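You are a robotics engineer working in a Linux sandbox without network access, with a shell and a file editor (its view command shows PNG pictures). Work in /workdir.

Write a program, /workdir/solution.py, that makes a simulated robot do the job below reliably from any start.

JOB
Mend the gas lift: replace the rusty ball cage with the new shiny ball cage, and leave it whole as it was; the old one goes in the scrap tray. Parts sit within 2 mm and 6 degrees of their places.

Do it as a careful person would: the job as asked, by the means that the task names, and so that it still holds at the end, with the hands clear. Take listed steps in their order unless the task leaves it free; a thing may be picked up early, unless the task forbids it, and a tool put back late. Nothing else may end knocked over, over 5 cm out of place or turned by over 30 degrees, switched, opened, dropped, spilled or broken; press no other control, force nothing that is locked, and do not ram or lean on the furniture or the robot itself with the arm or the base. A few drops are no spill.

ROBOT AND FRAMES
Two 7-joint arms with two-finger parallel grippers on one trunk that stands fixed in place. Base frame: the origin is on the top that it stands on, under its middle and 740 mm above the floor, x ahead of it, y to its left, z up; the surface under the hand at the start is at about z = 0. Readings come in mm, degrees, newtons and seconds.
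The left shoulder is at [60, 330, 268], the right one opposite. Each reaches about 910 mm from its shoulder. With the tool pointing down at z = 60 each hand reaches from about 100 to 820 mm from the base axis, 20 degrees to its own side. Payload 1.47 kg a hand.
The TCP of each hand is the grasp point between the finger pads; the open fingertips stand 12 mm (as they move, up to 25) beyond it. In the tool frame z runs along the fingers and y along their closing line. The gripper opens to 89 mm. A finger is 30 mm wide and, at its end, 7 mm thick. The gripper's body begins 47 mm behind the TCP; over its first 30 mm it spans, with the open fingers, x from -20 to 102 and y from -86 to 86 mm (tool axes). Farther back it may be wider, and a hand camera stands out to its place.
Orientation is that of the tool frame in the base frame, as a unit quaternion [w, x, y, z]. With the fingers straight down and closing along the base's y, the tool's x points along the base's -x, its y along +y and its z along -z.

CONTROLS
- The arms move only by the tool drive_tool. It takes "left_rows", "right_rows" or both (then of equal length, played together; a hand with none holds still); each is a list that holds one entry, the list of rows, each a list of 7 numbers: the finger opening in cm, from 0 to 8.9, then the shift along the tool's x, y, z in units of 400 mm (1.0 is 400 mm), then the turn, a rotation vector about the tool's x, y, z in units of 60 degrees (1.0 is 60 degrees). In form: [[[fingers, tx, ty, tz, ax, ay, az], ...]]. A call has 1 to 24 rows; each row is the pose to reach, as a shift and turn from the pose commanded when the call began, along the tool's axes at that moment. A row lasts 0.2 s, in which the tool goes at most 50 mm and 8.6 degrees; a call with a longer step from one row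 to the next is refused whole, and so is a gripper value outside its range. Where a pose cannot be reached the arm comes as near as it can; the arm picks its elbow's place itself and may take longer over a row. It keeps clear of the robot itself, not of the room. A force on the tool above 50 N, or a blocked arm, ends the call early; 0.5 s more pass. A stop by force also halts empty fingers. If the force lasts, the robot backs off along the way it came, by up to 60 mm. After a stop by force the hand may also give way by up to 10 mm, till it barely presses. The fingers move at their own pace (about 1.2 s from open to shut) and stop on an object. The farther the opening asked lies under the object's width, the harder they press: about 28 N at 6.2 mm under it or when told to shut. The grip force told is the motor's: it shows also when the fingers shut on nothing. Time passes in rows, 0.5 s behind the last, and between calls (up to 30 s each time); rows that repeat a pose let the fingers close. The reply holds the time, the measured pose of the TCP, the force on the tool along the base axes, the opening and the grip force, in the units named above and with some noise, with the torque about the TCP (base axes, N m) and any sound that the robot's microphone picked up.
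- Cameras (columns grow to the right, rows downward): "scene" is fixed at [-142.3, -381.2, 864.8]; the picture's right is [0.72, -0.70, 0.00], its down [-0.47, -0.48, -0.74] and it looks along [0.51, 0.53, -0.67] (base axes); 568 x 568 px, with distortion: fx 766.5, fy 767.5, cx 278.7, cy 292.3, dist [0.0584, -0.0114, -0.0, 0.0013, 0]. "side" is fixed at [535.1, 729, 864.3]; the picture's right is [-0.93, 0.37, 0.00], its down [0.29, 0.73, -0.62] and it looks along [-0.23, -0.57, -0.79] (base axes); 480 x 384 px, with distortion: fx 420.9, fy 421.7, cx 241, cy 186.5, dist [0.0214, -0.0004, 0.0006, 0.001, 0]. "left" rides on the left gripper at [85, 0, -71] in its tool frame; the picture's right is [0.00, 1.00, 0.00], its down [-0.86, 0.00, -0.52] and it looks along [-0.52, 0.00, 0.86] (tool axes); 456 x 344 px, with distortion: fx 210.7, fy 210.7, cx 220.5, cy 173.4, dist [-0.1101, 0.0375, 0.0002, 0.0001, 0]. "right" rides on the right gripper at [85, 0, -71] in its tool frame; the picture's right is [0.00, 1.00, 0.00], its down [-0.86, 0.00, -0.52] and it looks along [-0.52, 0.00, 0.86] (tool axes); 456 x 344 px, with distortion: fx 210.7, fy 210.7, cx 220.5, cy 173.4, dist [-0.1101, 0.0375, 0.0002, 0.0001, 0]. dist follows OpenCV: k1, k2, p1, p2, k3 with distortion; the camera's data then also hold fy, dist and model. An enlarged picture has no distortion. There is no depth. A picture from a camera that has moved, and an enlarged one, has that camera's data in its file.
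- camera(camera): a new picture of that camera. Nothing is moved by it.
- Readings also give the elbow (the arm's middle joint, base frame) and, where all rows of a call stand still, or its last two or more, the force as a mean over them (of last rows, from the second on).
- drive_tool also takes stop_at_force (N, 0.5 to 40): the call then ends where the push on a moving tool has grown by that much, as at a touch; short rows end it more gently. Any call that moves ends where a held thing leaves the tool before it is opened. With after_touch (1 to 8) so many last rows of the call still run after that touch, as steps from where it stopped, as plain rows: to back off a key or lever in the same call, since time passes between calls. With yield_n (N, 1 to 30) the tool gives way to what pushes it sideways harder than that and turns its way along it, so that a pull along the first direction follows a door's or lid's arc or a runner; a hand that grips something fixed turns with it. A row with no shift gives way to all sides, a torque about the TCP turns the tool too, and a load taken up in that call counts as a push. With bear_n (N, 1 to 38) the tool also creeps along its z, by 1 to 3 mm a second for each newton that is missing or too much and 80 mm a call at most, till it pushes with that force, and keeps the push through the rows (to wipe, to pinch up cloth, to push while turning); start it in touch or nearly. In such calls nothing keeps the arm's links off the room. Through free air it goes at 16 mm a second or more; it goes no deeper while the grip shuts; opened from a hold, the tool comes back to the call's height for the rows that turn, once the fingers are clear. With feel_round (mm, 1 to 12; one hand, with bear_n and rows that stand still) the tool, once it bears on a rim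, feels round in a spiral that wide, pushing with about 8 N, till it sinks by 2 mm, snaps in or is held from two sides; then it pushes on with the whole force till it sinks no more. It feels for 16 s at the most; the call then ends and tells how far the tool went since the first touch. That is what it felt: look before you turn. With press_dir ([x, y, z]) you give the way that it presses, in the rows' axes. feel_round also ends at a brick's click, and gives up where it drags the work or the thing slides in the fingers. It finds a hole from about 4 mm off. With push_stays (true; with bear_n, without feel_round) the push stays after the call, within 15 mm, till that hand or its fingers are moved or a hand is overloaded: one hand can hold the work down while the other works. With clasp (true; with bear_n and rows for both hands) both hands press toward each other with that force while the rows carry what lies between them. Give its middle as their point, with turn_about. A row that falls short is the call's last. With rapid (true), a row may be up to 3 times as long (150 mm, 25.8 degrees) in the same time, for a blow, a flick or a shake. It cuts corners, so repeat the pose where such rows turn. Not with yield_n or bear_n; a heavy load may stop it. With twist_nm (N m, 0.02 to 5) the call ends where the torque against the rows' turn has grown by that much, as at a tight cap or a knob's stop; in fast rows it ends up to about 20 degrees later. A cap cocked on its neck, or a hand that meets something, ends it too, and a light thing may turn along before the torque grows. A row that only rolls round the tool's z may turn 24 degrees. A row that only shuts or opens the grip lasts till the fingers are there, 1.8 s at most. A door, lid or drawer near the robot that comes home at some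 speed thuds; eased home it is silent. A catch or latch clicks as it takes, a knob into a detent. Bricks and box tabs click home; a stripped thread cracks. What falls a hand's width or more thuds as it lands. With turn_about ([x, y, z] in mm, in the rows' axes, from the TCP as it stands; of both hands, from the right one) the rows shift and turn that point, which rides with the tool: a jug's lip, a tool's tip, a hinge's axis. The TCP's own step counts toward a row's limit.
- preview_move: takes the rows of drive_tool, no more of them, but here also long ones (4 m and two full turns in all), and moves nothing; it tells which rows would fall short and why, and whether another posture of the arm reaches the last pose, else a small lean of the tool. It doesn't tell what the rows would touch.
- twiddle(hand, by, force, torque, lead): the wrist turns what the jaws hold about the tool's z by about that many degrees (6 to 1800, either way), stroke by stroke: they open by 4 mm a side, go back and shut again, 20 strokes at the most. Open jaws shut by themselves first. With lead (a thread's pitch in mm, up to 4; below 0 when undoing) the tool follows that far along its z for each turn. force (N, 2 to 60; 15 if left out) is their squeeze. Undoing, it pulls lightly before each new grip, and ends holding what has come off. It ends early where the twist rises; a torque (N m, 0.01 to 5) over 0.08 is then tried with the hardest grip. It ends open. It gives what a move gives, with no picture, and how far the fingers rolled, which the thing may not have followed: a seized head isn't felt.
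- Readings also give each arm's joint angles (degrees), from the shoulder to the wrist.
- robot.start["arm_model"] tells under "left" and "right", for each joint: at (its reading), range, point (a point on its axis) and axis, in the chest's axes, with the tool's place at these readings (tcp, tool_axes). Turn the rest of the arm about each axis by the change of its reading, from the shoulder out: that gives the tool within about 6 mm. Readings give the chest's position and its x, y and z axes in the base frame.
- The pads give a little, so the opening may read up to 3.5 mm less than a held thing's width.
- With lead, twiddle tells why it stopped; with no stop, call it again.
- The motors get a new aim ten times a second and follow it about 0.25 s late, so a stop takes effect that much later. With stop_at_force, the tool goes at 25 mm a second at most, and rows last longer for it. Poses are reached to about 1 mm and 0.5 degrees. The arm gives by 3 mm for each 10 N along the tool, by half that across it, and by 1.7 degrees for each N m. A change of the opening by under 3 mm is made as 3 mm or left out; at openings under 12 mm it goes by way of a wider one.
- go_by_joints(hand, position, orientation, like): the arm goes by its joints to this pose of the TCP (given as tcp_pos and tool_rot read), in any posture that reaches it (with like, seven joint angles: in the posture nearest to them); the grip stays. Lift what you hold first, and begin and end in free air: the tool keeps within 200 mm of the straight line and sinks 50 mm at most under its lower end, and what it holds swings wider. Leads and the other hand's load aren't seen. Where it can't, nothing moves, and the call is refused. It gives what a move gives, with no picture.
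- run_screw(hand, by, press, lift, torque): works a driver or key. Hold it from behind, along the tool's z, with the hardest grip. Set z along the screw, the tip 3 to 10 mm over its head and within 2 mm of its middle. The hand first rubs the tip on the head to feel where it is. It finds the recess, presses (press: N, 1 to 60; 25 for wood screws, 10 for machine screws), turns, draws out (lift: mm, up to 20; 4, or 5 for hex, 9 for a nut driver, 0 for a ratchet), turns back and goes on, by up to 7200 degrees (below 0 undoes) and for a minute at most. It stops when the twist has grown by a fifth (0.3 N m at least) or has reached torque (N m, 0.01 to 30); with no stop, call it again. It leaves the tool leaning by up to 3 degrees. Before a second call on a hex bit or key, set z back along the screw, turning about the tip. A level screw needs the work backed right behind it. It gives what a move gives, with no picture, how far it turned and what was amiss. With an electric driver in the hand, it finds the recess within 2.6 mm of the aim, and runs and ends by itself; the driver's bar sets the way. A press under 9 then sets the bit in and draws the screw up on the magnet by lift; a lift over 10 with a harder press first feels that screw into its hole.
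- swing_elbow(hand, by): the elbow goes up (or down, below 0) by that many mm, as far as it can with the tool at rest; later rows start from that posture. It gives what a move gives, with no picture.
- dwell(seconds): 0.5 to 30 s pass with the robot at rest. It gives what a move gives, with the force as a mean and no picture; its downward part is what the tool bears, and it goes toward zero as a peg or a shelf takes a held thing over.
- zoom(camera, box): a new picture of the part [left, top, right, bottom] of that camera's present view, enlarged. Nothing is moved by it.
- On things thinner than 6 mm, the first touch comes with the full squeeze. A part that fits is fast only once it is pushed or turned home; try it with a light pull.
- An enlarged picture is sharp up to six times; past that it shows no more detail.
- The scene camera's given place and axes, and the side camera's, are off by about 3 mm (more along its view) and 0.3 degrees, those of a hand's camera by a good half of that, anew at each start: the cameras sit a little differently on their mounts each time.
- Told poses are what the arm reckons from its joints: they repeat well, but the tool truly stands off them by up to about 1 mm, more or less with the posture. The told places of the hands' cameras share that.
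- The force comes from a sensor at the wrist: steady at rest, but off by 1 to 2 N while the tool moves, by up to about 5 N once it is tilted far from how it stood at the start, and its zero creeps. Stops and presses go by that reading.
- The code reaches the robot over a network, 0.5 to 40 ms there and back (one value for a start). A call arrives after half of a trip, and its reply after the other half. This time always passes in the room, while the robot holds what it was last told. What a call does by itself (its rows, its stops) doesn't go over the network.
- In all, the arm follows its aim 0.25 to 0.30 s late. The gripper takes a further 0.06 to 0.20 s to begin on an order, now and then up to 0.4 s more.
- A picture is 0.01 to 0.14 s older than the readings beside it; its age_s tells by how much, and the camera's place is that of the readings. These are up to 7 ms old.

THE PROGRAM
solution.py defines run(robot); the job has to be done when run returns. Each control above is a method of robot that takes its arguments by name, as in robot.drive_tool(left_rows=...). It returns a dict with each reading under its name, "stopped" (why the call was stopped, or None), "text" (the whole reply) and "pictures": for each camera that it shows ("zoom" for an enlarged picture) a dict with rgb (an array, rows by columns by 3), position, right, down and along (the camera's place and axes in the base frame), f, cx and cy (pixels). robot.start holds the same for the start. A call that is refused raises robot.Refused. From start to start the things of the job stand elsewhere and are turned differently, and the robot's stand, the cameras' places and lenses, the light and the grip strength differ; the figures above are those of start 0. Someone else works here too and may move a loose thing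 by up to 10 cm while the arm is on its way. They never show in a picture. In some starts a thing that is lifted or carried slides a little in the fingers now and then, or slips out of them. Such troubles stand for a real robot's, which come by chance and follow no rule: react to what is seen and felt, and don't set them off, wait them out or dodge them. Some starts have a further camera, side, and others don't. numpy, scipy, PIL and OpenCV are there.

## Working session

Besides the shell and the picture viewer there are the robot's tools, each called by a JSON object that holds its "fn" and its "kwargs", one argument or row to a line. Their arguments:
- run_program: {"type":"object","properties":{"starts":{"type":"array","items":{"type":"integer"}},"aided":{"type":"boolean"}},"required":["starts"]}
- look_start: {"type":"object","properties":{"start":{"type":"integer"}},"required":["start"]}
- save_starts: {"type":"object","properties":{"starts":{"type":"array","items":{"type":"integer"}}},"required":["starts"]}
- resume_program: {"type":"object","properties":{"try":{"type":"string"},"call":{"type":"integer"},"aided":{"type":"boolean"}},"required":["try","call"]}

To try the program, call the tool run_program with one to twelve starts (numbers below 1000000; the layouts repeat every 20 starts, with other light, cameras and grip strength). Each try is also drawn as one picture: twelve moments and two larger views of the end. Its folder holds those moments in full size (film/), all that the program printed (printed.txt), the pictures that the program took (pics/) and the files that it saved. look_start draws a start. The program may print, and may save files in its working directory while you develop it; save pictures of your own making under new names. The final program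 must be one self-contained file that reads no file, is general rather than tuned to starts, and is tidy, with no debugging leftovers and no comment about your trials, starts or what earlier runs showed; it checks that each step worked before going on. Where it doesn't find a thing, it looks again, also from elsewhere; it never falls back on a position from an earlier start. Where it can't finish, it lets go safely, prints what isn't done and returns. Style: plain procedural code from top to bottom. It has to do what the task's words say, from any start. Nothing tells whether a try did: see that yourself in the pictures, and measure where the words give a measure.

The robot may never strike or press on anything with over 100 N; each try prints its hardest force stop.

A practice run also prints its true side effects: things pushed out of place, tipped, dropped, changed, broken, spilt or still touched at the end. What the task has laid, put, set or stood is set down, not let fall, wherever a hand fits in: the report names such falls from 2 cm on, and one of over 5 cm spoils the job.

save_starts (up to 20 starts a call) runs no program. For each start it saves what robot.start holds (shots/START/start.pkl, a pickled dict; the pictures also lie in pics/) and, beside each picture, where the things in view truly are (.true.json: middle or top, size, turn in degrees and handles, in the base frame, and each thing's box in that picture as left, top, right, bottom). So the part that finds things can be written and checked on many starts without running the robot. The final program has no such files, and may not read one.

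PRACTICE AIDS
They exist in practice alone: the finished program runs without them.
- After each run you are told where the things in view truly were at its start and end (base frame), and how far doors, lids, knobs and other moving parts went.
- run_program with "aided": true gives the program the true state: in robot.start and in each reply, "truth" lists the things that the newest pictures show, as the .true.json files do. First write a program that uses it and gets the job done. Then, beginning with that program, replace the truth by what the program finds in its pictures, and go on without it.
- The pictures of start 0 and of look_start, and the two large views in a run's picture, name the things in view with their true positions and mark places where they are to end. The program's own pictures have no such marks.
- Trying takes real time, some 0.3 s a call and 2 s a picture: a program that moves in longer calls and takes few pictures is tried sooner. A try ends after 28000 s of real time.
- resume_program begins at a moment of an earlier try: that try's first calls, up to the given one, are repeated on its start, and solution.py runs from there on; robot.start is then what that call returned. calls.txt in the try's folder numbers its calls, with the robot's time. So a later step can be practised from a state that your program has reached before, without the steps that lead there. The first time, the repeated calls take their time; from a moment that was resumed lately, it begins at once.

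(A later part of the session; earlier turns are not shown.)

```bash
cd /workdir; cat src/10_core.py
```

```text
"""Mend the gas lift: swap the rusty ball cage for the shiny one.

The right hand takes off the cap, the tube (the end washer rides on it) and the upper
race, lays the rusty cage in the scrap tray, threads on the shiny cage and builds the
lift up again. Every part is measured with the hand camera before it is gripped, in the
fingers, and after it is set down. Lengths are in mm, angles in degrees.
"""
from types import SimpleNamespace

import cv2
import numpy as np
from numpy.linalg import norm
from scipy import ndimage, optimize
from scipy.spatial.transform import Rotation

UP = np.array([0.0, 0.0, 1.0])
SHOULDER = np.array([60.0, -330.0])
LEFT_REST = [400, 480, 430]

# The map of the table: the size of a cell and the place of every cell.
CELL = 2.0
GRID = np.stack(np.meshgrid(np.arange(0, 800, CELL), np.arange(-660, 520, CELL), indexing="ij"), axis=-1)

# Ranges of hue, saturation and value.
COLOURS = {
    "green": [(68, 190), (0.06, 0.45), (0.15, 1)],
    "red": [(-20, 11), (0.42, 1), (0.15, 1)],
    "orange": [(12, 28), (0.45, 1), (0.4, 1)],
    "rust": [(8, 30), (0.22, 0.7), (0.1, 0.62)],
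    "wood": [(24, 48), (0.28, 1), (0.3, 1)],
    "brass": [(34, 62), (0.45, 1), (0.25, 1)],
    "pale": [(-60, 300), (0, 0.2), (0.38, 1)],
    "dark": [(-60, 300), (0, 0.55), (0, 0.38)],
    "glare": [(-60, 300), (0, 0.5), (0.8, 1)],
}


def round_part(name, radius, height, colour, face, seat, depth, edges):
    """Describe a part. Its place is the middle of its top, its axis points out of the top.

    face: the radii between which the top shows its colour; seat: the height of the top
    over the top of the mounted tube; depth: how far the fingertips reach below the top;
    edges: the circles that it shows, as radius, distance below the top and half the arc.
    """
    return SimpleNamespace(name=name, radius=radius, height=height, colour=colour, face=face,
                           seat=seat, depth=depth, edges=edges)


CAGE_EDGES = [(11.8, 0, 180), (4.47, 0, 180), (11.8, 3.75, 65)]
RACE_EDGES = [(13.03, 0, 180), (4.47, 0, 180), (13.03, 2.6, 65)]
CAP = round_part("cap", 10, 18, "red", (5, 8), 22.2, 16,
                 [(8.5, 0, 180), (10, 1.5, 180), (10, 18, 180), (4.3, 16.5, 180)])
WASHER = round_part("end washer", 17, 3, "pale", (11, 16), 3, 5, [(17, 0, 180), (4.47, 0, 180), (17, 3, 65)])
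TUBE = round_part("tube", 25, 125, "dark", (20, 24), 0, 30, [(25, 0, 180), (25, 125, 180)])
RACE = round_part("upper race", 13, 2.5, "pale", (6, 12), -4, 6.3, RACE_EDGES)
RUSTY = round_part("rusty cage", 11.8, 4.9, "rust", (5.5, 11), -7.6, 8, CAGE_EDGES)
SHINY = round_part("shiny cage", 11.8, 4.9, "brass", (10.6, 11.4), -7.6, 8, CAGE_EDGES)
LOWER_RACE = round_part("lower race", 13, 2.5, "pale", (6, 12), -12.5, 6.3, RACE_EDGES)
CAP.mouth, TUBE.mouth = (2, 7.5), (12, 23.8)      # radii within and on the rim of the open end
PARTS = (CAP, WASHER, TUBE, RACE, RUSTY, SHINY, LOWER_RACE)
HEAD = round_part("top of the lift", 25, 6, "pale", (12, 16), 3, 0,
                  [(17, 0, 120), (17, 3, 65), (25, 3, 140), (10, -17.7, 180)])
ROD_TIP = 19.3          # over the top of the mounted tube
LIFT_HEIGHT = 169.8     # the top of the mounted tube over the table
SPARE_HEIGHT = 27.0     # the top of the new cage on its peg

st = SimpleNamespace()


class Failed(Exception):
    """The job cannot go on."""


    """The step that is under way has to be made anew."""


# ---------------------------------------------------------------- moving the hand

def turn(axis, degrees):
    return Rotation.from_euler(axis, degrees, degrees=True).as_matrix()


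def down(yaw, pitch=0.0):
    """The tool pointing down; a pitch turns the camera toward looking straight down."""
    return turn("z", yaw) @ turn("y", pitch) @ np.diag([-1.0, 1.0, -1.0])


def yaw_of(rot):
    return np.degrees(np.arctan2(-rot[0, 1], rot[1, 1]))


def bearing(point):
    """The direction of a point from the right shoulder; the wrist turns up to about this yaw."""
    x, y = np.asarray(point[:2]) - SHOULDER
    return np.degrees(np.arctan2(y, x))


def fingertip(opening):
    """How far the fingertips stand beyond the TCP."""
    return np.interp(opening, [0, 10, 24, 34, 44, 50, 60, 70, 89],
                     [24.5, 25.1, 25.3, 24.9, 24, 23.1, 21.2, 18.9, 12.6])


def tool_pose():
    w, x, y, z = st.reading["right_tool_rot"]
    return np.array(st.reading["right_tcp_pos"]), Rotation.from_quat([x, y, z, w]).as_matrix()


def go_by_joints(hand, point, rot, like):
    x, y, z, w = Rotation.from_matrix(rot).as_quat().tolist()
    st.reading = st.robot.go_by_joints(hand=hand, position=point, orientation=[w, x, y, z], like=like)
    st.aim, st.rot = tool_pose()


def row_to(point, rot):
    """The shift and turn from the commanded pose to another, in a row's units."""
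    shift = st.rot.T @ (point - st.aim)
    spin = Rotation.from_matrix(st.rot.T @ rot).as_rotvec(degrees=True)
    return np.r_[shift / 400, spin / 60]


def reachable(point, rot):
    rows = [[st.opening / 10, *row_to(p, rot).tolist()] for p in (np.r_[point[:2], max(point[2], 200)], point)]
    return "every row is in reach" in st.robot.preview_move(right_rows=[rows])["text"]


def holds(part):
    gap = st.reading["right_finger_gap"]
    return -4 < gap - 2 * part.radius < 1 and st.reading["right_gripper_force"] > 8


def drive(steps, **how):
    """Play rows of shifts and turns; True if they were cut short."""
    rows = [[st.opening / 10, *map(float, step)] for step in steps]
    st.reading = st.robot.drive_tool(right_rows=[rows], **how)
    st.heard += st.reading["text"].partition("heard")[2]
    cut_short = bool(st.reading["stopped"]) or "out of reach" in st.reading["text"]
    if cut_short or "bear_n" in how:
        st.aim, st.rot = tool_pose()
    else:
        st.aim = st.aim + st.rot @ steps[-1][:3] * 400
        st.rot = st.rot @ Rotation.from_rotvec(steps[-1][3:] * 60, degrees=True).as_matrix()
    if st.held and not holds(st.held):
        raise Again(f"the {st.held.name} slipped out of the fingers")
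    return cut_short


def move(point, rot=None, step=30.0, **how):
    """Go to a pose on a straight line; True if something stopped the hand."""
    rot = st.rot if rot is None else rot
    while True:
        row = row_to(point, rot)
        count = int(max(norm(row[:3]) * 400 / step, norm(row[3:]) * 60 / 8)) + 1
        if drive([row * min(1, (i + 1) / count) for i in range(min(count + 1, 24))], **how):
            return True
        if count < 24:
            return False


def move_z(z, **how):
    return move(np.r_[st.aim[:2], z], **how)


def trim(point, tolerance):
    """Take out what the arm falls short of a point by."""
    for _ in range(2):
        short = point - tool_pose()[0]
        short *= np.abs(short) > tolerance
        if short.any():
            move(st.aim + 0.7 * short)


def lower(z, force=3.0, soft=6.0):
    """Go down to a height, the last stretch slowly; True if the hand met something."""
    for _ in range(2):
        if st.aim[2] < z + soft + 2 or not move_z(z + soft, step=5, stop_at_force=force + 2):
            return move_z(z, step=1.2, stop_at_force=force)
    return True


def set_fingers(opening):
    st.opening = opening
    drive([np.zeros(6)])


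# ---------------------------------------------------------------- keeping clear

def hand_points(opening):
    """Points on the underside of the gripper, the camera and the wrist, in the tool frame."""
    half, tip = opening / 2, fingertip(opening)
    points = [(x, side * (half + out), z) for x in (-15, -5, 5, 15) for side in (-1, 1)
              for out, z in ((0, tip), (8, tip), (16, tip - 14), (30, tip - 32), (44, -47))]
    points += [(x, y, -47) for x in (-20, 0, 20, 40) for y in range(-60, 61, 15)]
    points += [(x, y, -47) for x in range(50, 103, 13) for y in (-20, 0, 20)]
    points += [(x, y, z) for x in (-65, -40, 0, 40) for y in (-45, -22, 0, 22, 45) for z in (-90, -125, -160)]
    points += [(x, y, z) for x in range(-64, 65, 32) for y in range(-64, 65, 32) for z in (-200, -240, -280)]
    return np.array(points, float)


def body_points(part, place, axis):
    """Points all over a part."""
    rim = part.radius * radials(np.array([0.3, 0.7, 0.1]), axis, np.arange(0, 360, 30))
    along = np.linspace(0, part.height, int(part.height / 10) + 2)[:, None, None] * axis
    return (place + np.vstack([rim, np.zeros(3)]) - along).reshape(-1, 3)


def cell_of(points):
    index = np.rint((np.asarray(points)[..., :2] - GRID[0, 0]) / CELL).astype(int)
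    return tuple(np.clip(index[..., k], 0, GRID.shape[k] - 1) for k in range(2))


def heights(without=()):
    """The height of whatever stands on each cell of the table."""
    height = st.fixed.copy()
    if st.tray:
        inside = tray_margin(GRID)
        height[inside > -2] = 27
        height[inside > 6] = 4
    for part in PARTS:
        if part.place is not None and part not in without:
            points = body_points(part, part.place, part.axis)
            under = np.zeros(height.shape, np.uint8)
            cv2.fillConvexPoly(under, cv2.convexHull(np.column_stack(cell_of(points)[::-1]).astype(np.int32)), 1)
            height = np.maximum(height, under * points[:, 2].max())
    return height


def overlaps(height, points):
    """How deep each point lies in what stands on the table."""
    return height[cell_of(points)] - points[:, 2]


def carried_points():
    """The hand with what it holds, in the tool frame."""
    points = hand_points(max(st.opening, st.reading["right_finger_gap"]))
    return np.vstack([points, body_points(st.held, st.hang, st.hang_axis)]) if st.held else points


def fly(point, rot):
    """Go to a pose over everything that stands in between."""
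    if abs(yaw_of(rot) - yaw_of(st.rot)) > 150:
        fly(np.r_[(st.aim + point)[:2] / 2, max(st.aim[2], 250)], down((yaw_of(rot) + yaw_of(st.rot)) / 2))
    legs = [(point, rot)]
    if norm(point[:2] - st.aim[:2]) > 8 or norm(row_to(point, rot)[3:]) > 0.1:
        height, points = ndimage.maximum_filter(heights(), 9), carried_points()
        spin = Rotation.from_matrix(st.rot.T @ rot).as_rotvec()
        cruise = 0
        for share in np.linspace(0, 1, 60):
            between = st.rot @ Rotation.from_rotvec(share * spin).as_matrix()
            ground = (st.aim + share * (point - st.aim)) * (1, 1, 0)
            cruise = max(cruise, overlaps(height, ground + points @ between.T).max() + (25 if st.held else 8))
        if cruise > 470:
            raise Again("the way is barred")
        if point[2] < cruise:
            legs.insert(0, (np.r_[point[:2], cruise], rot))
        if st.aim[2] < cruise:
            legs.insert(0, (np.r_[st.aim[:2], cruise], st.rot))
    for leg in legs:
        move(*leg)
        if norm(tool_pose()[0] - leg[0]) > 6:
            raise Again("the hand was held up on its way")


def best_pose(poses, opening, height):
    """Of poses in order of preference, the first within reach where the hand has room."""
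    points = hand_points(opening)
    height = ndimage.maximum_filter(np.where(height > 5, height, -10.0), 3)
    free = [(point, rot) for point, rot in poses
            if -179 < yaw_of(rot) < bearing(point) - 8 and overlaps(height, point + points @ rot.T).max() < 3]
    return next((pose for pose in free[:60] if reachable(*pose)), None)
```

```bash
cd /workdir; cat src/20_see.py
```

```text
# ---------------------------------------------------------------- seeing

def project(pic, points):
    seen = (points - pic["position"]) @ np.array([pic["right"], pic["down"], pic["along"]]).T
    xy = seen[..., :2] / np.maximum(seen[..., 2:], 1)
    if "dist" in pic:
        r2 = (xy ** 2).sum(-1, keepdims=True)
        xy = xy * (1 + pic["dist"][0] * r2 + pic["dist"][1] * r2 ** 2)
    return xy * pic["f"] + [pic["cx"], pic["cy"]]


def sample(image, pixels):
    pixels = np.clip(pixels, -1e4, 1e4).astype(np.float32)
    return cv2.remap(image, pixels, None, cv2.INTER_LINEAR)


def look(point=None, width=0.0):
    """A picture of the hand camera: all of its view, or a patch so wide round a point."""
    tcp, rot = tool_pose()
    if point is None:
        pic = st.robot.camera(camera="right")["pictures"]["right"]
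    else:
        view = dict(st.lens, position=tcp + rot @ st.lens["position"])
        view.update({axis: rot @ st.lens[axis] for axis in ("right", "down", "along")})
        size = np.array(view["rgb"].shape[1::-1])
        half = size / 2 * np.clip(width * view["f"] / norm(point - view["position"]) / size[1], 1 / 6, 1)
        middle = np.clip(project(view, point), half, size - half)
        box = np.rint(np.r_[middle - half, middle + half]).astype(int).tolist()
        pic = st.robot.zoom(camera="right", box=box)["pictures"]["zoom"]
    return dict(pic, position=pic["position"] + rot @ st.bias)


def shows(pic, points, colour):
    """Which points of a 2-D array of points have a colour in a picture."""
    rgb = sample(pic["rgb"], project(pic, points)).astype(np.float32) / 255
    hsv = cv2.cvtColor(np.minimum(rgb * st.balance, 1).astype(np.float32), cv2.COLOR_RGB2HSV)
    hsv[..., 0] = (hsv[..., 0] + 60) % 360 - 60

    def inside(name):
        low, high = np.transpose(COLOURS[name])
        return ((hsv >= low) & (hsv <= high)).all(-1) & rgb.any(-1)

    if colour == "pale":
        return inside("pale") & ~inside("green") | inside("glare") & (hsv[..., 2] > 0.95)
    return inside("brass") | inside("glare") if colour == "brass" else inside(colour)


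def changes(pic, before, points):
    """How much each point has changed, from 0 to 1, since an earlier picture from the same place."""
    now, then = (sample(one["rgb"][:300], project(one, points)).astype(np.float32) for one in (pic, before))
    seen = ndimage.binary_erosion(now.any(-1) & then.any(-1), iterations=3)
    now *= np.median((then[seen] + 1) / (now[seen] + 1), axis=0)
    near = np.ones((5, 5), np.uint8)
    beyond = np.maximum(now - cv2.dilate(then, near), cv2.erode(then, near) - now).max(-1)
    return np.clip((beyond - 5) / 20, 0, 1) * seen


def level(z):
    return np.dstack([GRID, np.full(GRID.shape[:2], float(z))])


def ring_share(mask, inner, outer):
    """For every cell, the share of a mask in a ring around it."""
    span = np.arange(-np.ceil(outer / CELL), np.ceil(outer / CELL) + 1) * CELL
    distance = np.hypot(span[:, None], span)
    ring = ((distance >= inner) & (distance <= outer)).astype(np.float32)
    return cv2.filter2D(mask.astype(np.float32), -1, ring / ring.sum(), borderType=cv2.BORDER_CONSTANT)


def peaks(score, least, z, apart=25):
    """The places where a score over the table peaks, best first."""
    found, score = [], score.copy()
    while score.max() > least and len(found) < 6:
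        xy = GRID[np.unravel_index(score.argmax(), score.shape)]
        found.append(np.r_[xy, z])
        score[norm(GRID - xy, axis=-1) < apart] = 0
    return found


def radials(view, axis, degrees):
    """Directions square to an axis, counted from the side that faces the camera."""
    near = view - axis * (view @ axis)
    near = near / norm(near)
    angle = np.radians(degrees)[:, None]
    return np.cos(angle) * near + np.sin(angle) * np.cross(axis, near)


def outline(part, view, axis):
    """Points on the edges that a part shows, with the direction of the edge at each."""
    points, tangents = [], []
    for radius, below, arc in part.edges:
        end_shows = view @ axis > 0 if below <= part.height / 2 else view @ axis < -part.height
        if not end_shows:
            arc = 65 * (radius > part.radius - 1)
        out = radials(view, axis, np.linspace(-arc, arc, arc // 3, endpoint=False))
        points.append(radius * out - below * axis)
        tangents.append(np.cross(axis, out))
    aside = norm(np.cross(view, axis))
    if part.height > 10 and aside > 2 * part.radius:
        flank = np.degrees(np.arccos(part.radius / aside))
        for out in radials(view, axis, np.array([-flank, flank])):
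            points.append(part.radius * out - np.outer(np.linspace(0.2, 0.9, 15), part.height * axis))
            tangents.append(np.tile(axis, (15, 1)))
    return np.vstack(points), np.vstack(tangents)


def gradients(pic, blur):
    root = np.sqrt(pic["rgb"].astype(np.float32) + 10)
    gx, gy = (blur * ndimage.gaussian_filter(root, (blur, blur, 0), order) for order in ((0, 1, 0), (1, 0, 0)))
    return np.dstack([(gx * gx).sum(2), (gx * gy).sum(2), (gy * gy).sum(2)])


def contrast(pic, field, part, places, axis):
    """The contrast across and along each outline point, for a part at each of the places."""
    middle = places.mean(0)
    points, tangents = outline(part, pic["position"] - middle, axis)
    u, v = (project(pic, middle + points + 0.1 * tangents) - project(pic, middle + points)).T
    xx, xy, yy = np.moveaxis(sample(field, project(pic, places[:, None] + points)), -1, 0)
    across = np.maximum(xx * v * v - 2 * xy * u * v + yy * u * u, 0) / (u * u + v * v + 1e-12)
    return np.sqrt(across), np.sqrt(np.maximum(xx + yy - across, 0))


def span_of(part, axis):
    """How much of a part's length has to be looked at: none while it stands upright."""
    return part.height * (axis[2] < 0.9)


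def fit(pic, part, guess, reach, axes=(UP,), rises=(0,), tilts=(), level_known=False):
    """Lay a part's outline on the edges in a picture and tell how well it matches.

    The part is sought up to reach beside the guess, turned about its middle to each of
    the axes and brought nearer the camera by each of the rises in height. Then its place
    is refined, and its turn about the directions in tilts.
    """
    view = pic["position"] - guess
    pixel = norm(view) / pic["f"]
    stride = max(0.4, 2 * pixel, reach / 20)
    span = np.arange(-reach, reach + stride / 2, stride)
    beside = np.array([(x, y, 0) for x in span for y in span])
    field = gradients(pic, max(2, 0.7 * stride / pixel))
    best = -1
    for trial in axes:
        for rise in rises:
            places = guess + beside + view * rise / view[2] + (trial - axes[0]) * part.height / 2
            scores = np.sqrt(contrast(pic, field, part, places, trial)[0]).mean(1)
            if scores.max() > best:
                best, start, start_axis = scores.max(), places[scores.argmax()], trial

    def pose(p):
        spin = sum((angle * about for angle, about in zip(p[3:], tilts)), np.zeros(3))
        axis = Rotation.from_rotvec(spin / max(part.radius / 2, part.height / 2)).apply(start_axis)
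        return start + (p[0], p[1], 0) + (0 if level_known else 3 * p[2] * view / norm(view)), axis

    def misfit(p):
        place, axis = pose(p)
        return -np.sqrt(contrast(pic, field, part, place[None], axis)[0]).mean()

    p = np.zeros(3 + len(tilts))
    for blur in (max(2, 0.5 * stride / pixel), 1.2):
        field = gradients(pic, blur)
        simplex = np.vstack([p, p + 0.3 * np.eye(len(p))])
        p = optimize.minimize(misfit, p, method="Nelder-Mead", bounds=[(-6, 6)] * len(p),
                              options=dict(initial_simplex=simplex, xatol=0.02, fatol=1e-4, maxfev=300)).x
    place, axis = pose(p)
    across, along = contrast(pic, field, part, place[None], axis)
    grain = np.sqrt(np.median(field[..., 0] + field[..., 2]))
    sharp = np.sum((across > 2 * along) & (across > 2 * grain)) / max(np.count_nonzero(across), 0.6 * across.size)
    face = np.linspace(*part.face, 3)[:, None, None] * radials(view, axis, np.arange(0, 360, 6))
    coloured = shows(pic, face + place - axis * span_of(part, axis) / 2, part.colour).mean()
    note(pic, part, guess, place, axis, sharp, coloured)  # DEV
    edge_on = part.height < 10 and view @ axis < 0.4 * norm(view)
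    return SimpleNamespace(place=place, axis=axis, sharp=sharp * (not edge_on),
                           good=sharp > 0.58 and coloured > 0.35 and not edge_on)


def right_way_round(pic, part, found):
    """Turn a fit end for end if the end that faces the camera says so: the open end is dark within."""
    middle = found.place - found.axis * part.height / 2
    view = pic["position"] - middle
    toward = found.axis * np.sign(view @ found.axis)
    rings = np.array(part.mouth)[:, None, None] * radials(view, toward, np.arange(0, 360, 10))
    inner, outer = np.median(sample(pic["rgb"], project(pic, middle + toward * part.height / 2 + rings)).sum(-1), 1)
    log('   mouth', part.name, inner, outer, round(inner / outer, 2), 'seen', round(view @ toward / norm(view), 2))  # DEV
    found.axis = -toward if inner < 0.8 * outer else toward
    found.place = middle + found.axis * part.height / 2


def recognise(pic, part, ground, reach, rises):
    """Fit a part, resting near a point, in the postures that it can have; the best match."""
    level_ways = radials(np.eye(3)[0], UP, np.arange(0, 360, 6 if part is TUBE else 15))
    postures = [([UP], part.height / 2, [])]
    if part.height < 10:
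        view = (pic["position"] - ground) / norm(pic["position"] - ground)
        leaning = [way * np.sin(lean) + UP * np.cos(lean) for lean in (0.45, 0.9, 1.35) for way in level_ways[::2]]
        postures.append(([axis for axis in leaning if axis @ view > 0.5], part.radius / 2, np.eye(3)[:2]))
    else:
        postures += [(level_ways, part.radius, [UP])] + [([-UP], part.height / 2, [])] * (part is CAP)
    fits = []
    for axes, z, tilts in postures:
        fits.append(fit(pic, part, ground + z * UP + axes[0] * part.height / 2, reach, axes, rises, tilts))
        if on_rod(ground) or (fits[-1].good and fits[-1].sharp > 0.85):
            break
    found = max(fits, key=lambda one: one.sharp + one.good + 0.05 * (one is fits[0]))
    if not on_rod(ground) and (part is CAP or part is TUBE and span_of(part, found.axis)):
        right_way_round(pic, part, found)
    return found


# ---------------------------------------------------------------- the lie of the table

def survey(point):
    """A picture straight down on the table from above a point; None if that is out of reach."""
    rot = down(min(0, bearing(point) - 25), 25)
    st.opening = 0 if st.held else 89
    if not reachable(point, rot):
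        return None
    fly(point, rot)
    return look()


def surveys():
    """The first pictures of the table, each with a new one from the same place."""
    for point, before in st.views:
        pic = survey(point)
        if pic:
            yield pic, before


def white_balance(pic):
    """Gains that give the table its own colour in this light."""
    pixels = pic["rgb"][:190, 100:380].reshape(-1, 3) + 1.0
    greenness = pixels[:, 1] / pixels[:, [0, 2]].max(1)
    table = np.median(pixels[greenness > np.percentile(greenness, 50)], axis=0)
    log('   balance', table)  # DEV
    return np.array([0.92, 1, 0.86]) * table[1] / table


def find_tray(pic):
    """The tray's middle and the turn of its long side, if the picture shows all of it."""
    labels, count = ndimage.label(ndimage.binary_opening(shows(pic, level(22), "orange"), iterations=2))
    if count:
        cells = GRID[labels == 1 + np.bincount(labels[labels > 0] - 1).argmax()]
        middle, size, angle = cv2.minAreaRect(cells.astype(np.float32))
        log('   tray', np.round(middle), np.round(size), round(angle))  # DEV
        if np.allclose(sorted(size), (110, 140), atol=18):
            return SimpleNamespace(middle=np.array(middle), yaw=angle + 90 * (size[0] < size[1]))
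    return None


def tray_margin(points):
    """How far inside the tray's outer edge the points lie."""
    local = (points[..., :2] - st.tray.middle) @ turn("z", st.tray.yaw)[:2, :2]
    return np.min((70, 55) - np.abs(local), axis=-1)


def find_lift(pic):
    """The top of the tube, known by the red cap on the white washer on the black tube."""
    top = LIFT_HEIGHT + HEAD.seat
    score = (ring_share(shows(pic, level(top + 15), "red"), 0, 8)
             * ring_share(shows(pic, level(top), "pale"), 11, 16)
             * ring_share(~shows(pic, level(top), "pale"), 19, 24))
    log('   lift score', score.max())  # DEV
    for guess in peaks(score, 0.08, top)[:3]:
        found = fit(look(guess, 90), HEAD, guess, 12, level_known=True)
        if found.good:
            return found.place - HEAD.seat * UP
    return None


def find_spare(pic):
    """Where the new cage should be: over the middle of its small wooden block."""
    wood = ndimage.binary_closing(shows(pic, level(12), "wood"), iterations=6)
    score = ring_share(wood, 0, 27) - 3 * ring_share(wood, 42, 52)
    log('   block score', score.max(), peaks(score, 0.5, SPARE_HEIGHT))  # DEV
    return next(iter(peaks(score, 0.5, SPARE_HEIGHT)), None)


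def map_table(views):
    """The heights of what stays put: bare table, low things, the leaflet, the lift, the wall."""
    bare = np.any([shows(pic, level(0), "green") for pic in views], axis=0)
    bare = ndimage.binary_closing(ndimage.binary_opening(bare), iterations=2) | (tray_margin(GRID) > -12)
    height = np.where(bare, 0.0, 34.0)
    paper = np.any([shows(pic, level(0), "pale") for pic in views], axis=0) & ~bare
    paper &= (GRID[..., 0] > st.lift[0] + 55) & (GRID[..., 0] < st.far - 30)
    labels, count = ndimage.label(ndimage.binary_opening(paper, iterations=2))
    sheets = [labels == n for n in range(1, count + 1) if np.sum(labels == n) * CELL ** 2 > 2500]
    sheets = [s for s in sheets if norm(GRID[s] - st.lift[:2], axis=-1).min() < 300]
    if sheets:
        hull = cv2.convexHull(np.argwhere(np.any(sheets, axis=0))[:, ::-1].astype(np.int32))
        leaflet = cv2.fillConvexPoly(np.zeros(bare.shape, np.uint8), hull, 1)
        ramp = np.minimum(2.1 * CELL * np.cumsum(leaflet, axis=0), 275)
        height = np.maximum(height, ndimage.maximum_filter(ramp, (9, 41)))
    if SHINY.place is not None:
        from_block = norm(GRID - SHINY.place[:2], axis=-1)
        height[~bare & (from_block < 48)] = 14
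        height[from_block < 8] = 38
    from_lift = norm(GRID - st.lift[:2], axis=-1)
    height[from_lift < 42] = 46
    height[from_lift < 28] = LIFT_HEIGHT + CAP.seat
    height[GRID[..., 0] > st.far] = 1000
    return height


def explore():
    """Find the lift, the new cage and the tray, and map the table."""
    st.views, st.lift, st.tray, SHINY.place = [], None, None, None
    for x, y in ((300, -100), (300, 130), (390, 40), (450, -130), (480, -320), (330, -380)):
        point = np.array([min(x, st.far - 200), y, 370.0])
        pic = survey(point)
        if not pic:
            continue
        if not st.views:
            st.balance = white_balance(pic)
        st.views.append((point, pic))
        table_rows = shows(pic, level(0), "green").sum(1) * CELL > 100
        st.far = max(st.far, GRID[table_rows, 0, 0].max(initial=0))
        st.lift = find_lift(pic) if st.lift is None else st.lift
        SHINY.place = find_spare(pic) if SHINY.place is None else SHINY.place
        st.tray = st.tray or find_tray(pic)
    if st.lift is None or not st.tray:
        raise Again("the lift or the scrap tray was not found")
    st.fixed = map_table([pic for _, pic in st.views])
    log('   far', st.far); dump('map', st.fixed)  # DEV


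def seat(part):
    return st.lift + part.seat * UP


def on_rod(place):
    return norm(place[:2] - st.lift[:2]) < 8


def working_yaw():
    """The hand's yaw for all work on the rod: it must get there with room to spare."""
    if norm(st.lift[:2] - SHOULDER * (1, -1)) < 230:
        go_by_joints("left", LEFT_REST, down(60), [58, -38, -50, 99, -29, 106, -114])
    ends = [st.lift + (-8, 12, -10), st.lift + (-8, 12, 175)]
    for yaw in yaws_near(-7.5):
        if -179 < yaw < bearing(st.lift) - 15 and all(reachable(end, down(yaw)) for end in ends):
            return yaw
    raise Failed("the lift is out of reach")


def measure_lift():
    """Get the lift's axis from close by, and its height by a touch on the tube's top.

    The touch also tells how far the hand camera is off along the tool.
    """
    st.yaw = working_yaw()
    set_fingers(40)
    fly(seat(HEAD) + 65 * UP, down(st.yaw))
    found = fit(look(seat(HEAD), 70), HEAD, seat(HEAD), 8)
    if not found.good:
        raise Again("the top of the lift does not look as it should")
    head = found.place
    move(head + 35 * UP)
    if not lower(head[2] - HEAD.seat + fingertip(40) - 9, soft=16):
        raise Again("the fingers did not meet the top of the tube")
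    st.lift = np.r_[head[:2], tool_pose()[0][2] - fingertip(40)]
    st.bias[2] = head[2] - seat(HEAD)[2]
    st.table = st.lift[2] - LIFT_HEIGHT
    log('   CAL', st.lift, st.bias)  # DEV
    move_z(st.aim[2] + 40)
    for part in (CAP, TUBE, RACE, RUSTY, LOWER_RACE):
        part.place = seat(part)
```

```bash
cd /workdir; cat src/30_job.py
```

```text
# ---------------------------------------------------------------- finding parts

def yaws_near(yaw):
    return sorted(np.arange(yaw % 15 - 180, 180, 15), key=lambda trial: abs((trial - yaw + 180) % 360 - 180))


def grip_opening(part, axis):
    return 2 * part.radius + (16 if span_of(part, axis) else 6 if part is WASHER else 10)


def grip_point(part, place):
    """Where the TCP goes to take an upright part from above."""
    depth = st.cage_depth if part in (RUSTY, SHINY) and on_rod(place) else part.depth
    return place + (fingertip(2 * part.radius) - depth) * UP


def leaning_grips(part, place, axis):
    """Poses round a fallen part, those first from which the hand can turn it upright."""
    heading = np.degrees(np.arctan2(axis[1], axis[0]))
    if axis[2] < -0.9:
        turns = [down(yaw, pitch) for pitch in (-30, 55, 0) for yaw in yaws_near(-90)]
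    else:
        turns = [down(heading, 50), down(heading + 180, -30), down(heading), down(heading + 180)]
    poses = []
    for rot in turns:
        point = place - axis * min(part.height / 2, 28) - 8 * rot[:, 2]
        lowest = (point + hand_points(2 * part.radius) @ rot.T)[:, 2].min()
        poses.append((point + max(0, body_points(part, place, axis)[:, 2].min() + 1 - lowest) * UP, rot))
    return poses


def room_for(part, place, axis):
    """The map without a part, and with what it lies on no higher than its underside."""
    height = heights(without=(part, CAP) if part.height < 10 else (part,))
    body = body_points(part, place, axis)
    middle, bottom = body.mean(0), body[:, 2].min()
    if height[cell_of(middle)] > bottom + 4:
        under = (norm(GRID - middle[:2], axis=-1) < 45) & (height == height[cell_of(middle)])
        height[under] = bottom
    return height


def grip_pose(part, place, axis, yaw):
    """The pose, near a yaw, in which the hand fits round a part; None if there is none."""
    if on_rod(place):
        return grip_point(part, place), down(st.yaw)
    if span_of(part, axis):
        poses = leaning_grips(part, place, axis) if part.height > 10 else []
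    else:
        poses = [(grip_point(part, place) + aside * down(trial)[:, 0], down(trial))
                 for aside in (0, 8, -8) for trial in yaws_near(yaw)]
    return best_pose(poses, grip_opening(part, axis), room_for(part, place, axis))


def hover(part, place, axis, reach):
    """Look at a place from close by, with the hand turned as it would be to grip there."""
    span = span_of(part, axis)
    middle = place - axis * span / 2
    if not st.held:
        st.opening = grip_opening(part, axis)
    grip = grip_pose(part, place, axis, st.yaw)
    facing = np.degrees(np.arctan2(-axis[1], -axis[0])) if span else st.yaw
    turns = [down(yaw_of(grip[1]))] if grip else [down(yaw) for yaw in yaws_near(facing)]
    point = middle + (45 + 3 * reach + 0.7 * span + 12 * bool(st.held)) * UP
    height, points = ndimage.maximum_filter(heights(), 3), carried_points()
    poses = [(point + max(0, overlaps(height, point + points @ rot.T).max() + 8) * UP, rot) for rot in turns]
    pose = poses[0] if grip else best_pose(sorted(poses, key=lambda one: one[0][2]), st.opening, height)
    if pose is None:
        return None
    fly(*pose)
    return look(middle, 2 * part.radius + span + 3 * reach + 10)


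def inspect(part, place, axis=UP, reach=5):
    """Measure a part that should be near a place; None if it is not there."""
    for _ in range(3):
        pic = hover(part, place, axis, reach)
        if pic is None:
            return None
        ground = np.r_[(place - axis * part.height / 2)[:2], body_points(part, place, axis)[:, 2].min()]
        found = recognise(pic, part, ground, reach, (0,) if reach <= 5 else (-12, -6, 0, 6, 12))
        if not found.good:
            return None
        if reach <= 5 and norm(found.place - place) < 4:
            break
        place, axis, reach = found.place, found.axis, 5
    return found


def sightings(pic, before, part):
    """What looks like the part in a picture from above, the best match first."""
    size = max(part.radius, part.height / 2)
    plane = level(min(part.height / 2, part.radius))
    new = changes(pic, before, plane)
    score = ring_share(new, 0, size) - ring_share(new, size + 6, size + 14)
    score *= 1 + ring_share(shows(pic, plane, part.colour), 0, size)
    for other in PARTS:
        if other.place is not None:
            score[norm(GRID - other.place[:2], axis=-1) < 10] = 0
    fits = []
    for ground in peaks(score * (st.fixed < 120), 0.15, st.table, 15 + size):
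        zoomed = look(ground + plane[0, 0, 2] * UP, 2.5 * size + 50)
        found = recognise(zoomed, part, ground, 10 + size / 4, (0, 15, 30))
        taken = any(other.place is not None and norm((other.place - found.place)[:2]) < 10 for other in PARTS)
        if not taken and (found.good or (part.height < 10 and found.sharp > 0.75)):
            fits.append(found)
            if found.good and found.sharp > 0.85:
                break
    return sorted(fits, key=lambda found: -found.sharp - found.good)


def search(part):
    """Look the whole table over for a part."""
    for pic, before in surveys():
        for guess in sightings(pic, before, part):
            found = inspect(part, guess.place, guess.axis, 15)
            if found:
                return found
    st.robot.camera(camera='scene')  # DEV
    raise Failed(f"the {part.name} was not found within reach")


def locate(part):
    """Find a part: where it was left, else near there, else anywhere on the table."""
    place, part.place, found = part.place, None, None
    try:
        if place is not None:
            found = inspect(part, place, part.axis) or inspect(part, place, part.axis, 15)
        found = found or search(part)
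        place, part.axis = found.place, found.axis
    finally:
        part.place = place


def lies_at(part, place):
    """See whether a part is upright at a place."""
    found = inspect(part, place)
    log('   PUT', part.name, place, found and found.place)  # DEV
    part.place, part.axis = (found.place, found.axis) if found else (place, UP)
    return bool(found) and found.axis[2] > 0.9 and abs(found.place[2] - place[2]) < 2.5


# ---------------------------------------------------------------- holding parts

def held_place():
    tcp, rot = tool_pose()
    return tcp + rot @ st.hang


def standing_pitch():
    """The hand's pitch at which the held part would be upright."""
    return np.degrees(np.arctan2(st.hang_axis[0], -st.hang_axis[2]))


def check_hold():
    """Measure how the part sits in the fingers; False if it is not made out."""
    part, (tcp, rot) = st.held, tool_pose()
    guess, axis = held_place(), rot @ st.hang_axis
    pic = look(guess - axis * part.height / 4, 2 * part.radius + 25 + 0.7 * part.height)
    found = fit(pic, part, guess, 5, [axis], (-5, 0, 5), [rot[:, 1]])
    if found.sharp < 0.7 or norm(found.place - guess) > 4:
        leaning = [Rotation.from_rotvec(rot[:, 1] * tilt, degrees=True).apply(axis)
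                   for tilt in (0, -6, 6, -12, 12, -20, 20)]
        fits = [fit(pic, part, guess + sunk * rot[:, 2], 12, leaning, (0,), [rot[:, 1]])
                for sunk in np.arange(-6, part.depth + 1, 6)]
        fits = [one for one in fits if abs((one.place - tcp) @ rot[:, 1]) < 3]
        found = max([found] + fits, key=lambda one: one.sharp + one.good)
    if found.good:
        log('   hang', part.name, st.hang, '->', rot.T @ (found.place - tcp), 'axis', rot.T @ found.axis)  # DEV
        st.hang, st.hang_axis = rot.T @ (found.place - tcp), rot.T @ found.axis
        if not st.bias[1]:
            st.bias[1], st.hang[1] = -st.hang[1], 0
            st.lift = st.lift + st.bias[1] * rot[:, 1]
    return found.good


def let_go():
    """Open the fingers and draw the hand straight up."""
    part, width = st.held, st.reading["right_finger_gap"]
    if part:
        part.fell, place = not holds(part), held_place()
        part.place = seat(part) if on_rod(place) else None if part.fell else place
        part.axis, part.spin = UP, part.spin + yaw_of(st.rot)
    st.held = None
    set_fingers(min(width + 10, 89))
    move_z(st.aim[2] + 40, step=20)


def drag_clear(part):
    """Draw a part out of a tight place with the tips of the shut fingers."""
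    body, height = body_points(part, part.place, part.axis), room_for(part, part.place, part.axis)
    top = np.r_[body.mean(0)[:2], body[:, 2].max()]
    away = top[:2] - GRID
    distance = norm(away, axis=-1)
    crowd = np.clip(height - body[:, 2].min() - 3, 0, 100) * (distance < 130) / (distance + 15) ** 4
    way = np.r_[np.tensordot(crowd, away, 2) + 1e-6 * ((350, -50) - top[:2]), 0]
    way /= norm(way)
    poses = [(top + shift * way - down(yaw, pitch) @ (-15 * np.sign(pitch), 0, fingertip(0)), down(yaw, pitch))
             for pitch in (0, 25, -25, 45) for shift in (0, 7) for yaw in yaws_near(st.yaw)]
    pose = best_pose(poses, 0, height)
    if pose is None:
        raise Failed(f"the hand cannot get at the {part.name}")
    point, rot = pose
    st.opening = 0
    fly(point + 35 * UP, rot)
    if lower(point[2] - 8, soft=12) and st.aim[2] < point[2] + 6:
        move_z(st.aim[2] - 1.2)
        move(st.aim + 30 * way, step=5, stop_at_force=14)
        part.place = part.place + (st.aim - point) * (1, 1, 0)
    move_z(st.aim[2] + 30)


def grip(part):
    """Shut the fingers on the part under the hand."""
    pose = grip_pose(part, part.place, part.axis, yaw_of(st.rot))
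    if pose is None:
        drag_clear(part)
        raise Again(f"the {part.name} lay in a tight place")
    point, rot = pose
    depth = part.place[2] + fingertip(2 * part.radius) - point[2] if part.axis[2] > 0.9 else 2 * part.radius
    set_fingers(grip_opening(part, part.axis))
    fly(point + (depth + 6 if on_rod(point) else max(depth + 6, 32)) * UP, rot)
    if not lower(point[2]):
        trim(point, (1, 1, 0.45))
    elif tool_pose()[0][2] > point[2] + (depth - 1 if part.height < 10 else 5):
        move_z(st.aim[2] + 30)
        if not on_rod(point):
            drag_clear(part)
        raise Again(f"the fingers met something above the {part.name}")
    elif part.height < 4:
        move_z(st.aim[2] - 1)
    set_fingers(0)
    if not holds(part):
        if part in (RUSTY, SHINY) and on_rod(point):
            st.cage_depth += 0.7 if st.reading["right_finger_gap"] < 2 * part.radius else -0.7
        raise Again(f"the fingers missed the {part.name}")
    tcp, rot = tool_pose()
    st.held, st.hang, st.hang_axis = part, rot.T @ (part.place - tcp), rot.T @ part.axis
    part.place = None
    part.spin -= yaw_of(rot)


def take(part):
    """Grip a part and lift it clear, alone."""
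    grip(part)
    start, from_rod = st.aim[2], on_rod(st.aim)
    stuck = move_z(start + 24, step=5, stop_at_force=35 if part is CAP else 15)
    below = RUSTY if part is RACE else LOWER_RACE
    if not stuck and from_rod and part in (RACE, RUSTY) and below.place is not None and on_rod(below.place):
        stuck = fit(look(below.place, 45), below, below.place, 2).sharp < 0.5
    if stuck:
        move_z(start + 1, step=5)
        let_go()
        raise Again(f"the {part.name} did not come free")
    if from_rod:
        move_z(st.aim[2] + max(0, st.lift[2] + ROD_TIP + 25 + part.height - held_place()[2]), step=15)
    check_hold()


# ---------------------------------------------------------------- putting parts

def resting_point(ground, rot):
    """Where the TCP is when the held part, or a finger beside it, meets a surface at a point."""
    middle = rot @ (st.hang - st.hang_axis * st.held.height / 2)
    return ground - np.r_[middle[:2], (carried_points() @ rot.T)[:, 2].min()]


def release_pitch(part):
    """The hand's pitch in which the part will stand when let go, or at least lie flat."""
    stand = standing_pitch()
    lowest, slack = (-45, 10) if part is TUBE else (-32, 22)
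    if abs(stand) < 3:
        return 0.0
    if not lowest - slack < stand < 55 + slack:
        stand -= 90 * np.sign(stand)
    return np.clip(stand, lowest, 55)


def set_down(part, ground):
    """Put the held part on the surface at a point, by touch; where its top should be then."""
    place, pitch = ground + part.height * UP, release_pitch(part)
    yaw = -90 if abs(pitch) > 15 or abs(standing_pitch()) > 15 else -part.spin if part is TUBE else st.yaw
    poses = [(resting_point(ground, down(trial, pitch)), down(trial, pitch)) for trial in yaws_near(yaw)]
    pose = best_pose(poses, grip_opening(part, UP), room_for(part, place, UP))
    if pose is None:
        raise Again(f"the hand does not fit where the {part.name} is to go")
    fly(pose[0] + 30 * UP, pose[1])
    check_hold()
    rot = down(yaw_of(pose[1]), release_pitch(part))
    point = resting_point(ground, rot)
    move(point + 12 * UP, rot, stop_at_force=8)
    if not lower(point[2] - 8, soft=13):
        raise Again(f"the {part.name} found nothing to stand on")
    let_go()
    return place


def parking_spot(part):
    """Bare table near the lift, not tried before, where a part is in nobody's way."""
    height = heights()
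    room = ndimage.distance_transform_edt(height == 0) * CELL
    good = room > part.radius + 22 + span_of(part, -st.hang_axis) / 2
    good &= (GRID[..., 0] > 150) & (GRID[..., 1] < 230)
    good &= (norm(GRID - SHOULDER, axis=-1) > 290) & (norm(GRID - SHOULDER * (1, -1), axis=-1) > 220)
    for other in [st.tray.middle] + [p.place[:2] for p in PARTS if p.place is not None]:
        good &= norm((GRID - other) / ((150, 115) if part is TUBE else (90, 90)), axis=-1) > 1
    for tried in st.spots:
        good &= norm(GRID - tried, axis=-1) > 30
    spots = GRID[::5, ::5][good[::5, ::5]]
    spots = spots[np.argsort(norm(spots - st.lift[:2], axis=1))]
    poses = [(grip_point(part, np.r_[spot, part.height]), down(st.yaw)) for spot in spots]
    pose = best_pose(poses, 2 * part.radius + 10, ndimage.maximum_filter(height, 9))
    if pose is None:
        raise Failed(f"there is no room for the {part.name}")
    st.spots.append(pose[0][:2])
    return np.r_[pose[0][:2], st.table]


def park(part):
    """Set the held part aside; a thin one is easier to take up again from the top of the cap."""
    if part.height < 4 and CAP.place is not None and not on_rod(CAP.place) and lies_at(CAP, CAP.place):
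        return set_down(part, CAP.place)
    return set_down(part, parking_spot(part))


def scrap(part):
    """Lay the held part in the middle of the tray."""
    for _ in range(4):
        middle = np.r_[st.tray.middle, st.table + 4]
        pose = grip_pose(part, middle + part.height * UP, UP, st.yaw)
        if pose:
            fly(middle + 150 * UP, pose[1])
        tray = find_tray(look()) or next(filter(None, (find_tray(pic) for pic, _ in surveys())), None)
        if not tray:
            raise Failed("the scrap tray is gone")
        st.tray = tray
        if norm(tray.middle - middle[:2]) < 15:
            break
    return set_down(part, np.r_[st.tray.middle, middle[2]])


def check_tube():
    """The tube goes on only with its label turned as it was and the washer over its hole."""
    top = held_place() + WASHER.seat * UP
    washer = fit(look(top, 75), WASHER, top, 12)
    log('   washer off', washer.place - top, 'spin', TUBE.spin + st.yaw)  # DEV
    if washer.good and norm((washer.place - top)[:2]) > 1.4:
        TUBE.place = park(TUBE)
        WASHER.place = TUBE.place + WASHER.seat * UP
        attempt(bring, WASHER, park)
        raise Again("the washer had shifted on the tube")
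    if abs((TUBE.spin + st.yaw + 180) % 360 - 180) > 5:
        raise Again("the tube is turned")


def slide_on(part, goal):
    """Go down the rod with the held part; True if it gets to its seat or the fingers rest below it."""
    rest = max(goal, seat(TUBE if part is WASHER else LOWER_RACE)[2] + fingertip(2 * part.radius))
    for stall in range(5):
        if not lower(goal - 2, force=6, soft=8) or st.aim[2] < rest + 2:
            return True
        if stall == 2:
            if st.aim[2] > goal + 38:
                break
            drive([np.zeros(6)] * 3, bear_n=8, feel_round=3)
    return False


def push_home():
    """Press the cap until it snaps on."""
    for _ in range(10):
        if "snap" in st.heard or st.reading["right_contact_force"][2] > 28:
            break
        move_z(st.aim[2] - 2, step=1)
    move_z(tool_pose()[0][2], step=3)
    if "snap" not in st.heard:
        raise Again("the cap did not snap on")


def thread(part):
    """Bring the held part down over the rod to its seat."""
    rot, st.heard = down(st.yaw), ""
    entry = st.lift + (ROD_TIP + part.height) * UP
    for _ in range(3):
        fly(entry + 22 * UP - rot @ st.hang, rot)
        if not check_hold() or abs(standing_pitch()) > 3:
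            raise Again(f"the {part.name} sits askew in the fingers")
        if part is TUBE:
            check_tube()
        point = entry + 3 * UP - rot @ st.hang
        move(point, rot)
        trim(point, (0.7, 0.7, 2))
        if slide_on(part, (seat(part) - rot @ st.hang)[2]):
            if part is CAP:
                push_home()
            let_go()
            return seat(part)
    raise Again(f"the {part.name} does not go on the rod")


# ---------------------------------------------------------------- the job

def attempt(step, *args):
    """Make a step, and make it anew, with an empty hand, when something goes amiss."""
    for _ in range(14):
        try:
            if st.held:
                part = st.held
                lies_at(part, park(part))
            return step(*args)
        except Again as trouble:
            print(f"Once more: {trouble}.")
            log('AGAIN', trouble)  # DEV
            if not (st.held and holds(st.held)):
                let_go()
    raise Failed("it went amiss too often")


def prepare():
    """Learn the lie of the table, and make sure of the new cage before anything comes off."""
    go_by_joints("left", LEFT_REST, down(60), [-15, -15, -5, 100, 0, 95, -140])
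    go_by_joints("right", [300, -100, 370], down(0, 25), [35, -15, 0, 105, 0, 110, -145])
    explore()
    measure_lift()
    locate(SHINY)


def bring(part, put):
    """Take a part from wherever it is, put it, and see that it is there."""
    locate(part)
    fallen = span_of(part, part.axis)
    take(part)
    if fallen:
        raise Again(f"the {part.name} has to be stood up first")
    if not lies_at(part, put(part)):
        raise Again(f"the {part.name} is not where it was put")


def mount(part):
    """See that a part is in its seat, and bring it there if it is not."""
    expected = not part.fell and (part.place is None or on_rod(part.place))
    if not (expected and lies_at(part, seat(part))):
        bring(part, thread)


def finish():
    """See that the rusty cage is still in the tray, and take the hand away."""
    if not lies_at(RUSTY, RUSTY.place):
        bring(RUSTY, scrap)
    survey(st.views[0][0])


def give_up():
    """Leave nothing in the hand, and let nothing fall."""
    try:
        if st.held:
            park(st.held)
    except (Failed, Again, st.robot.Refused):
        st.held = None
        lower(fingertip(0), force=5)
    let_go()


STEPS = [
    ("finding the parts", prepare),
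    ("taking off the cap", bring, CAP, park),
    ("taking off the tube", bring, TUBE, park),
    ("taking off the upper race", bring, RACE, park),
    ("scrapping the rusty cage", bring, RUSTY, scrap),
    *((f"seating the {part.name}", mount, part) for part in (LOWER_RACE, SHINY, RACE, TUBE, WASHER, CAP)),
    ("the last look", finish),
]


def run(robot):
    st.robot, st.reading = robot, robot.start
    st.aim, st.rot = tool_pose()
    lens = robot.start["pictures"]["right"]
    st.lens = dict(lens, position=st.rot.T @ (lens["position"] - st.aim))
    st.lens.update({axis: st.rot.T @ lens[axis] for axis in ("right", "down", "along")})
    st.opening, st.held, st.heard, st.spots, st.cage_depth = 89.0, None, "", [], 3.8
    st.bias, st.balance = np.zeros(3), np.ones(3)
    st.lift, st.tray, st.far, st.fixed = None, None, 500.0, np.full(GRID.shape[:2], 270.0)
    for part in PARTS:
        part.place, part.axis, part.spin, part.fell = None, UP, 0.0, False
    for n, (_, step, *args) in enumerate(STEPS):
        try:
            attempt(step, *args)
        except (Failed, robot.Refused) as trouble:
            print(f"Stopped: {trouble}. Not done: {', '.join(words for words, *_ in STEPS[n:])}.")
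            log('FAILED', trouble)  # DEV
            give_up()
            return
    print("Done.")
```

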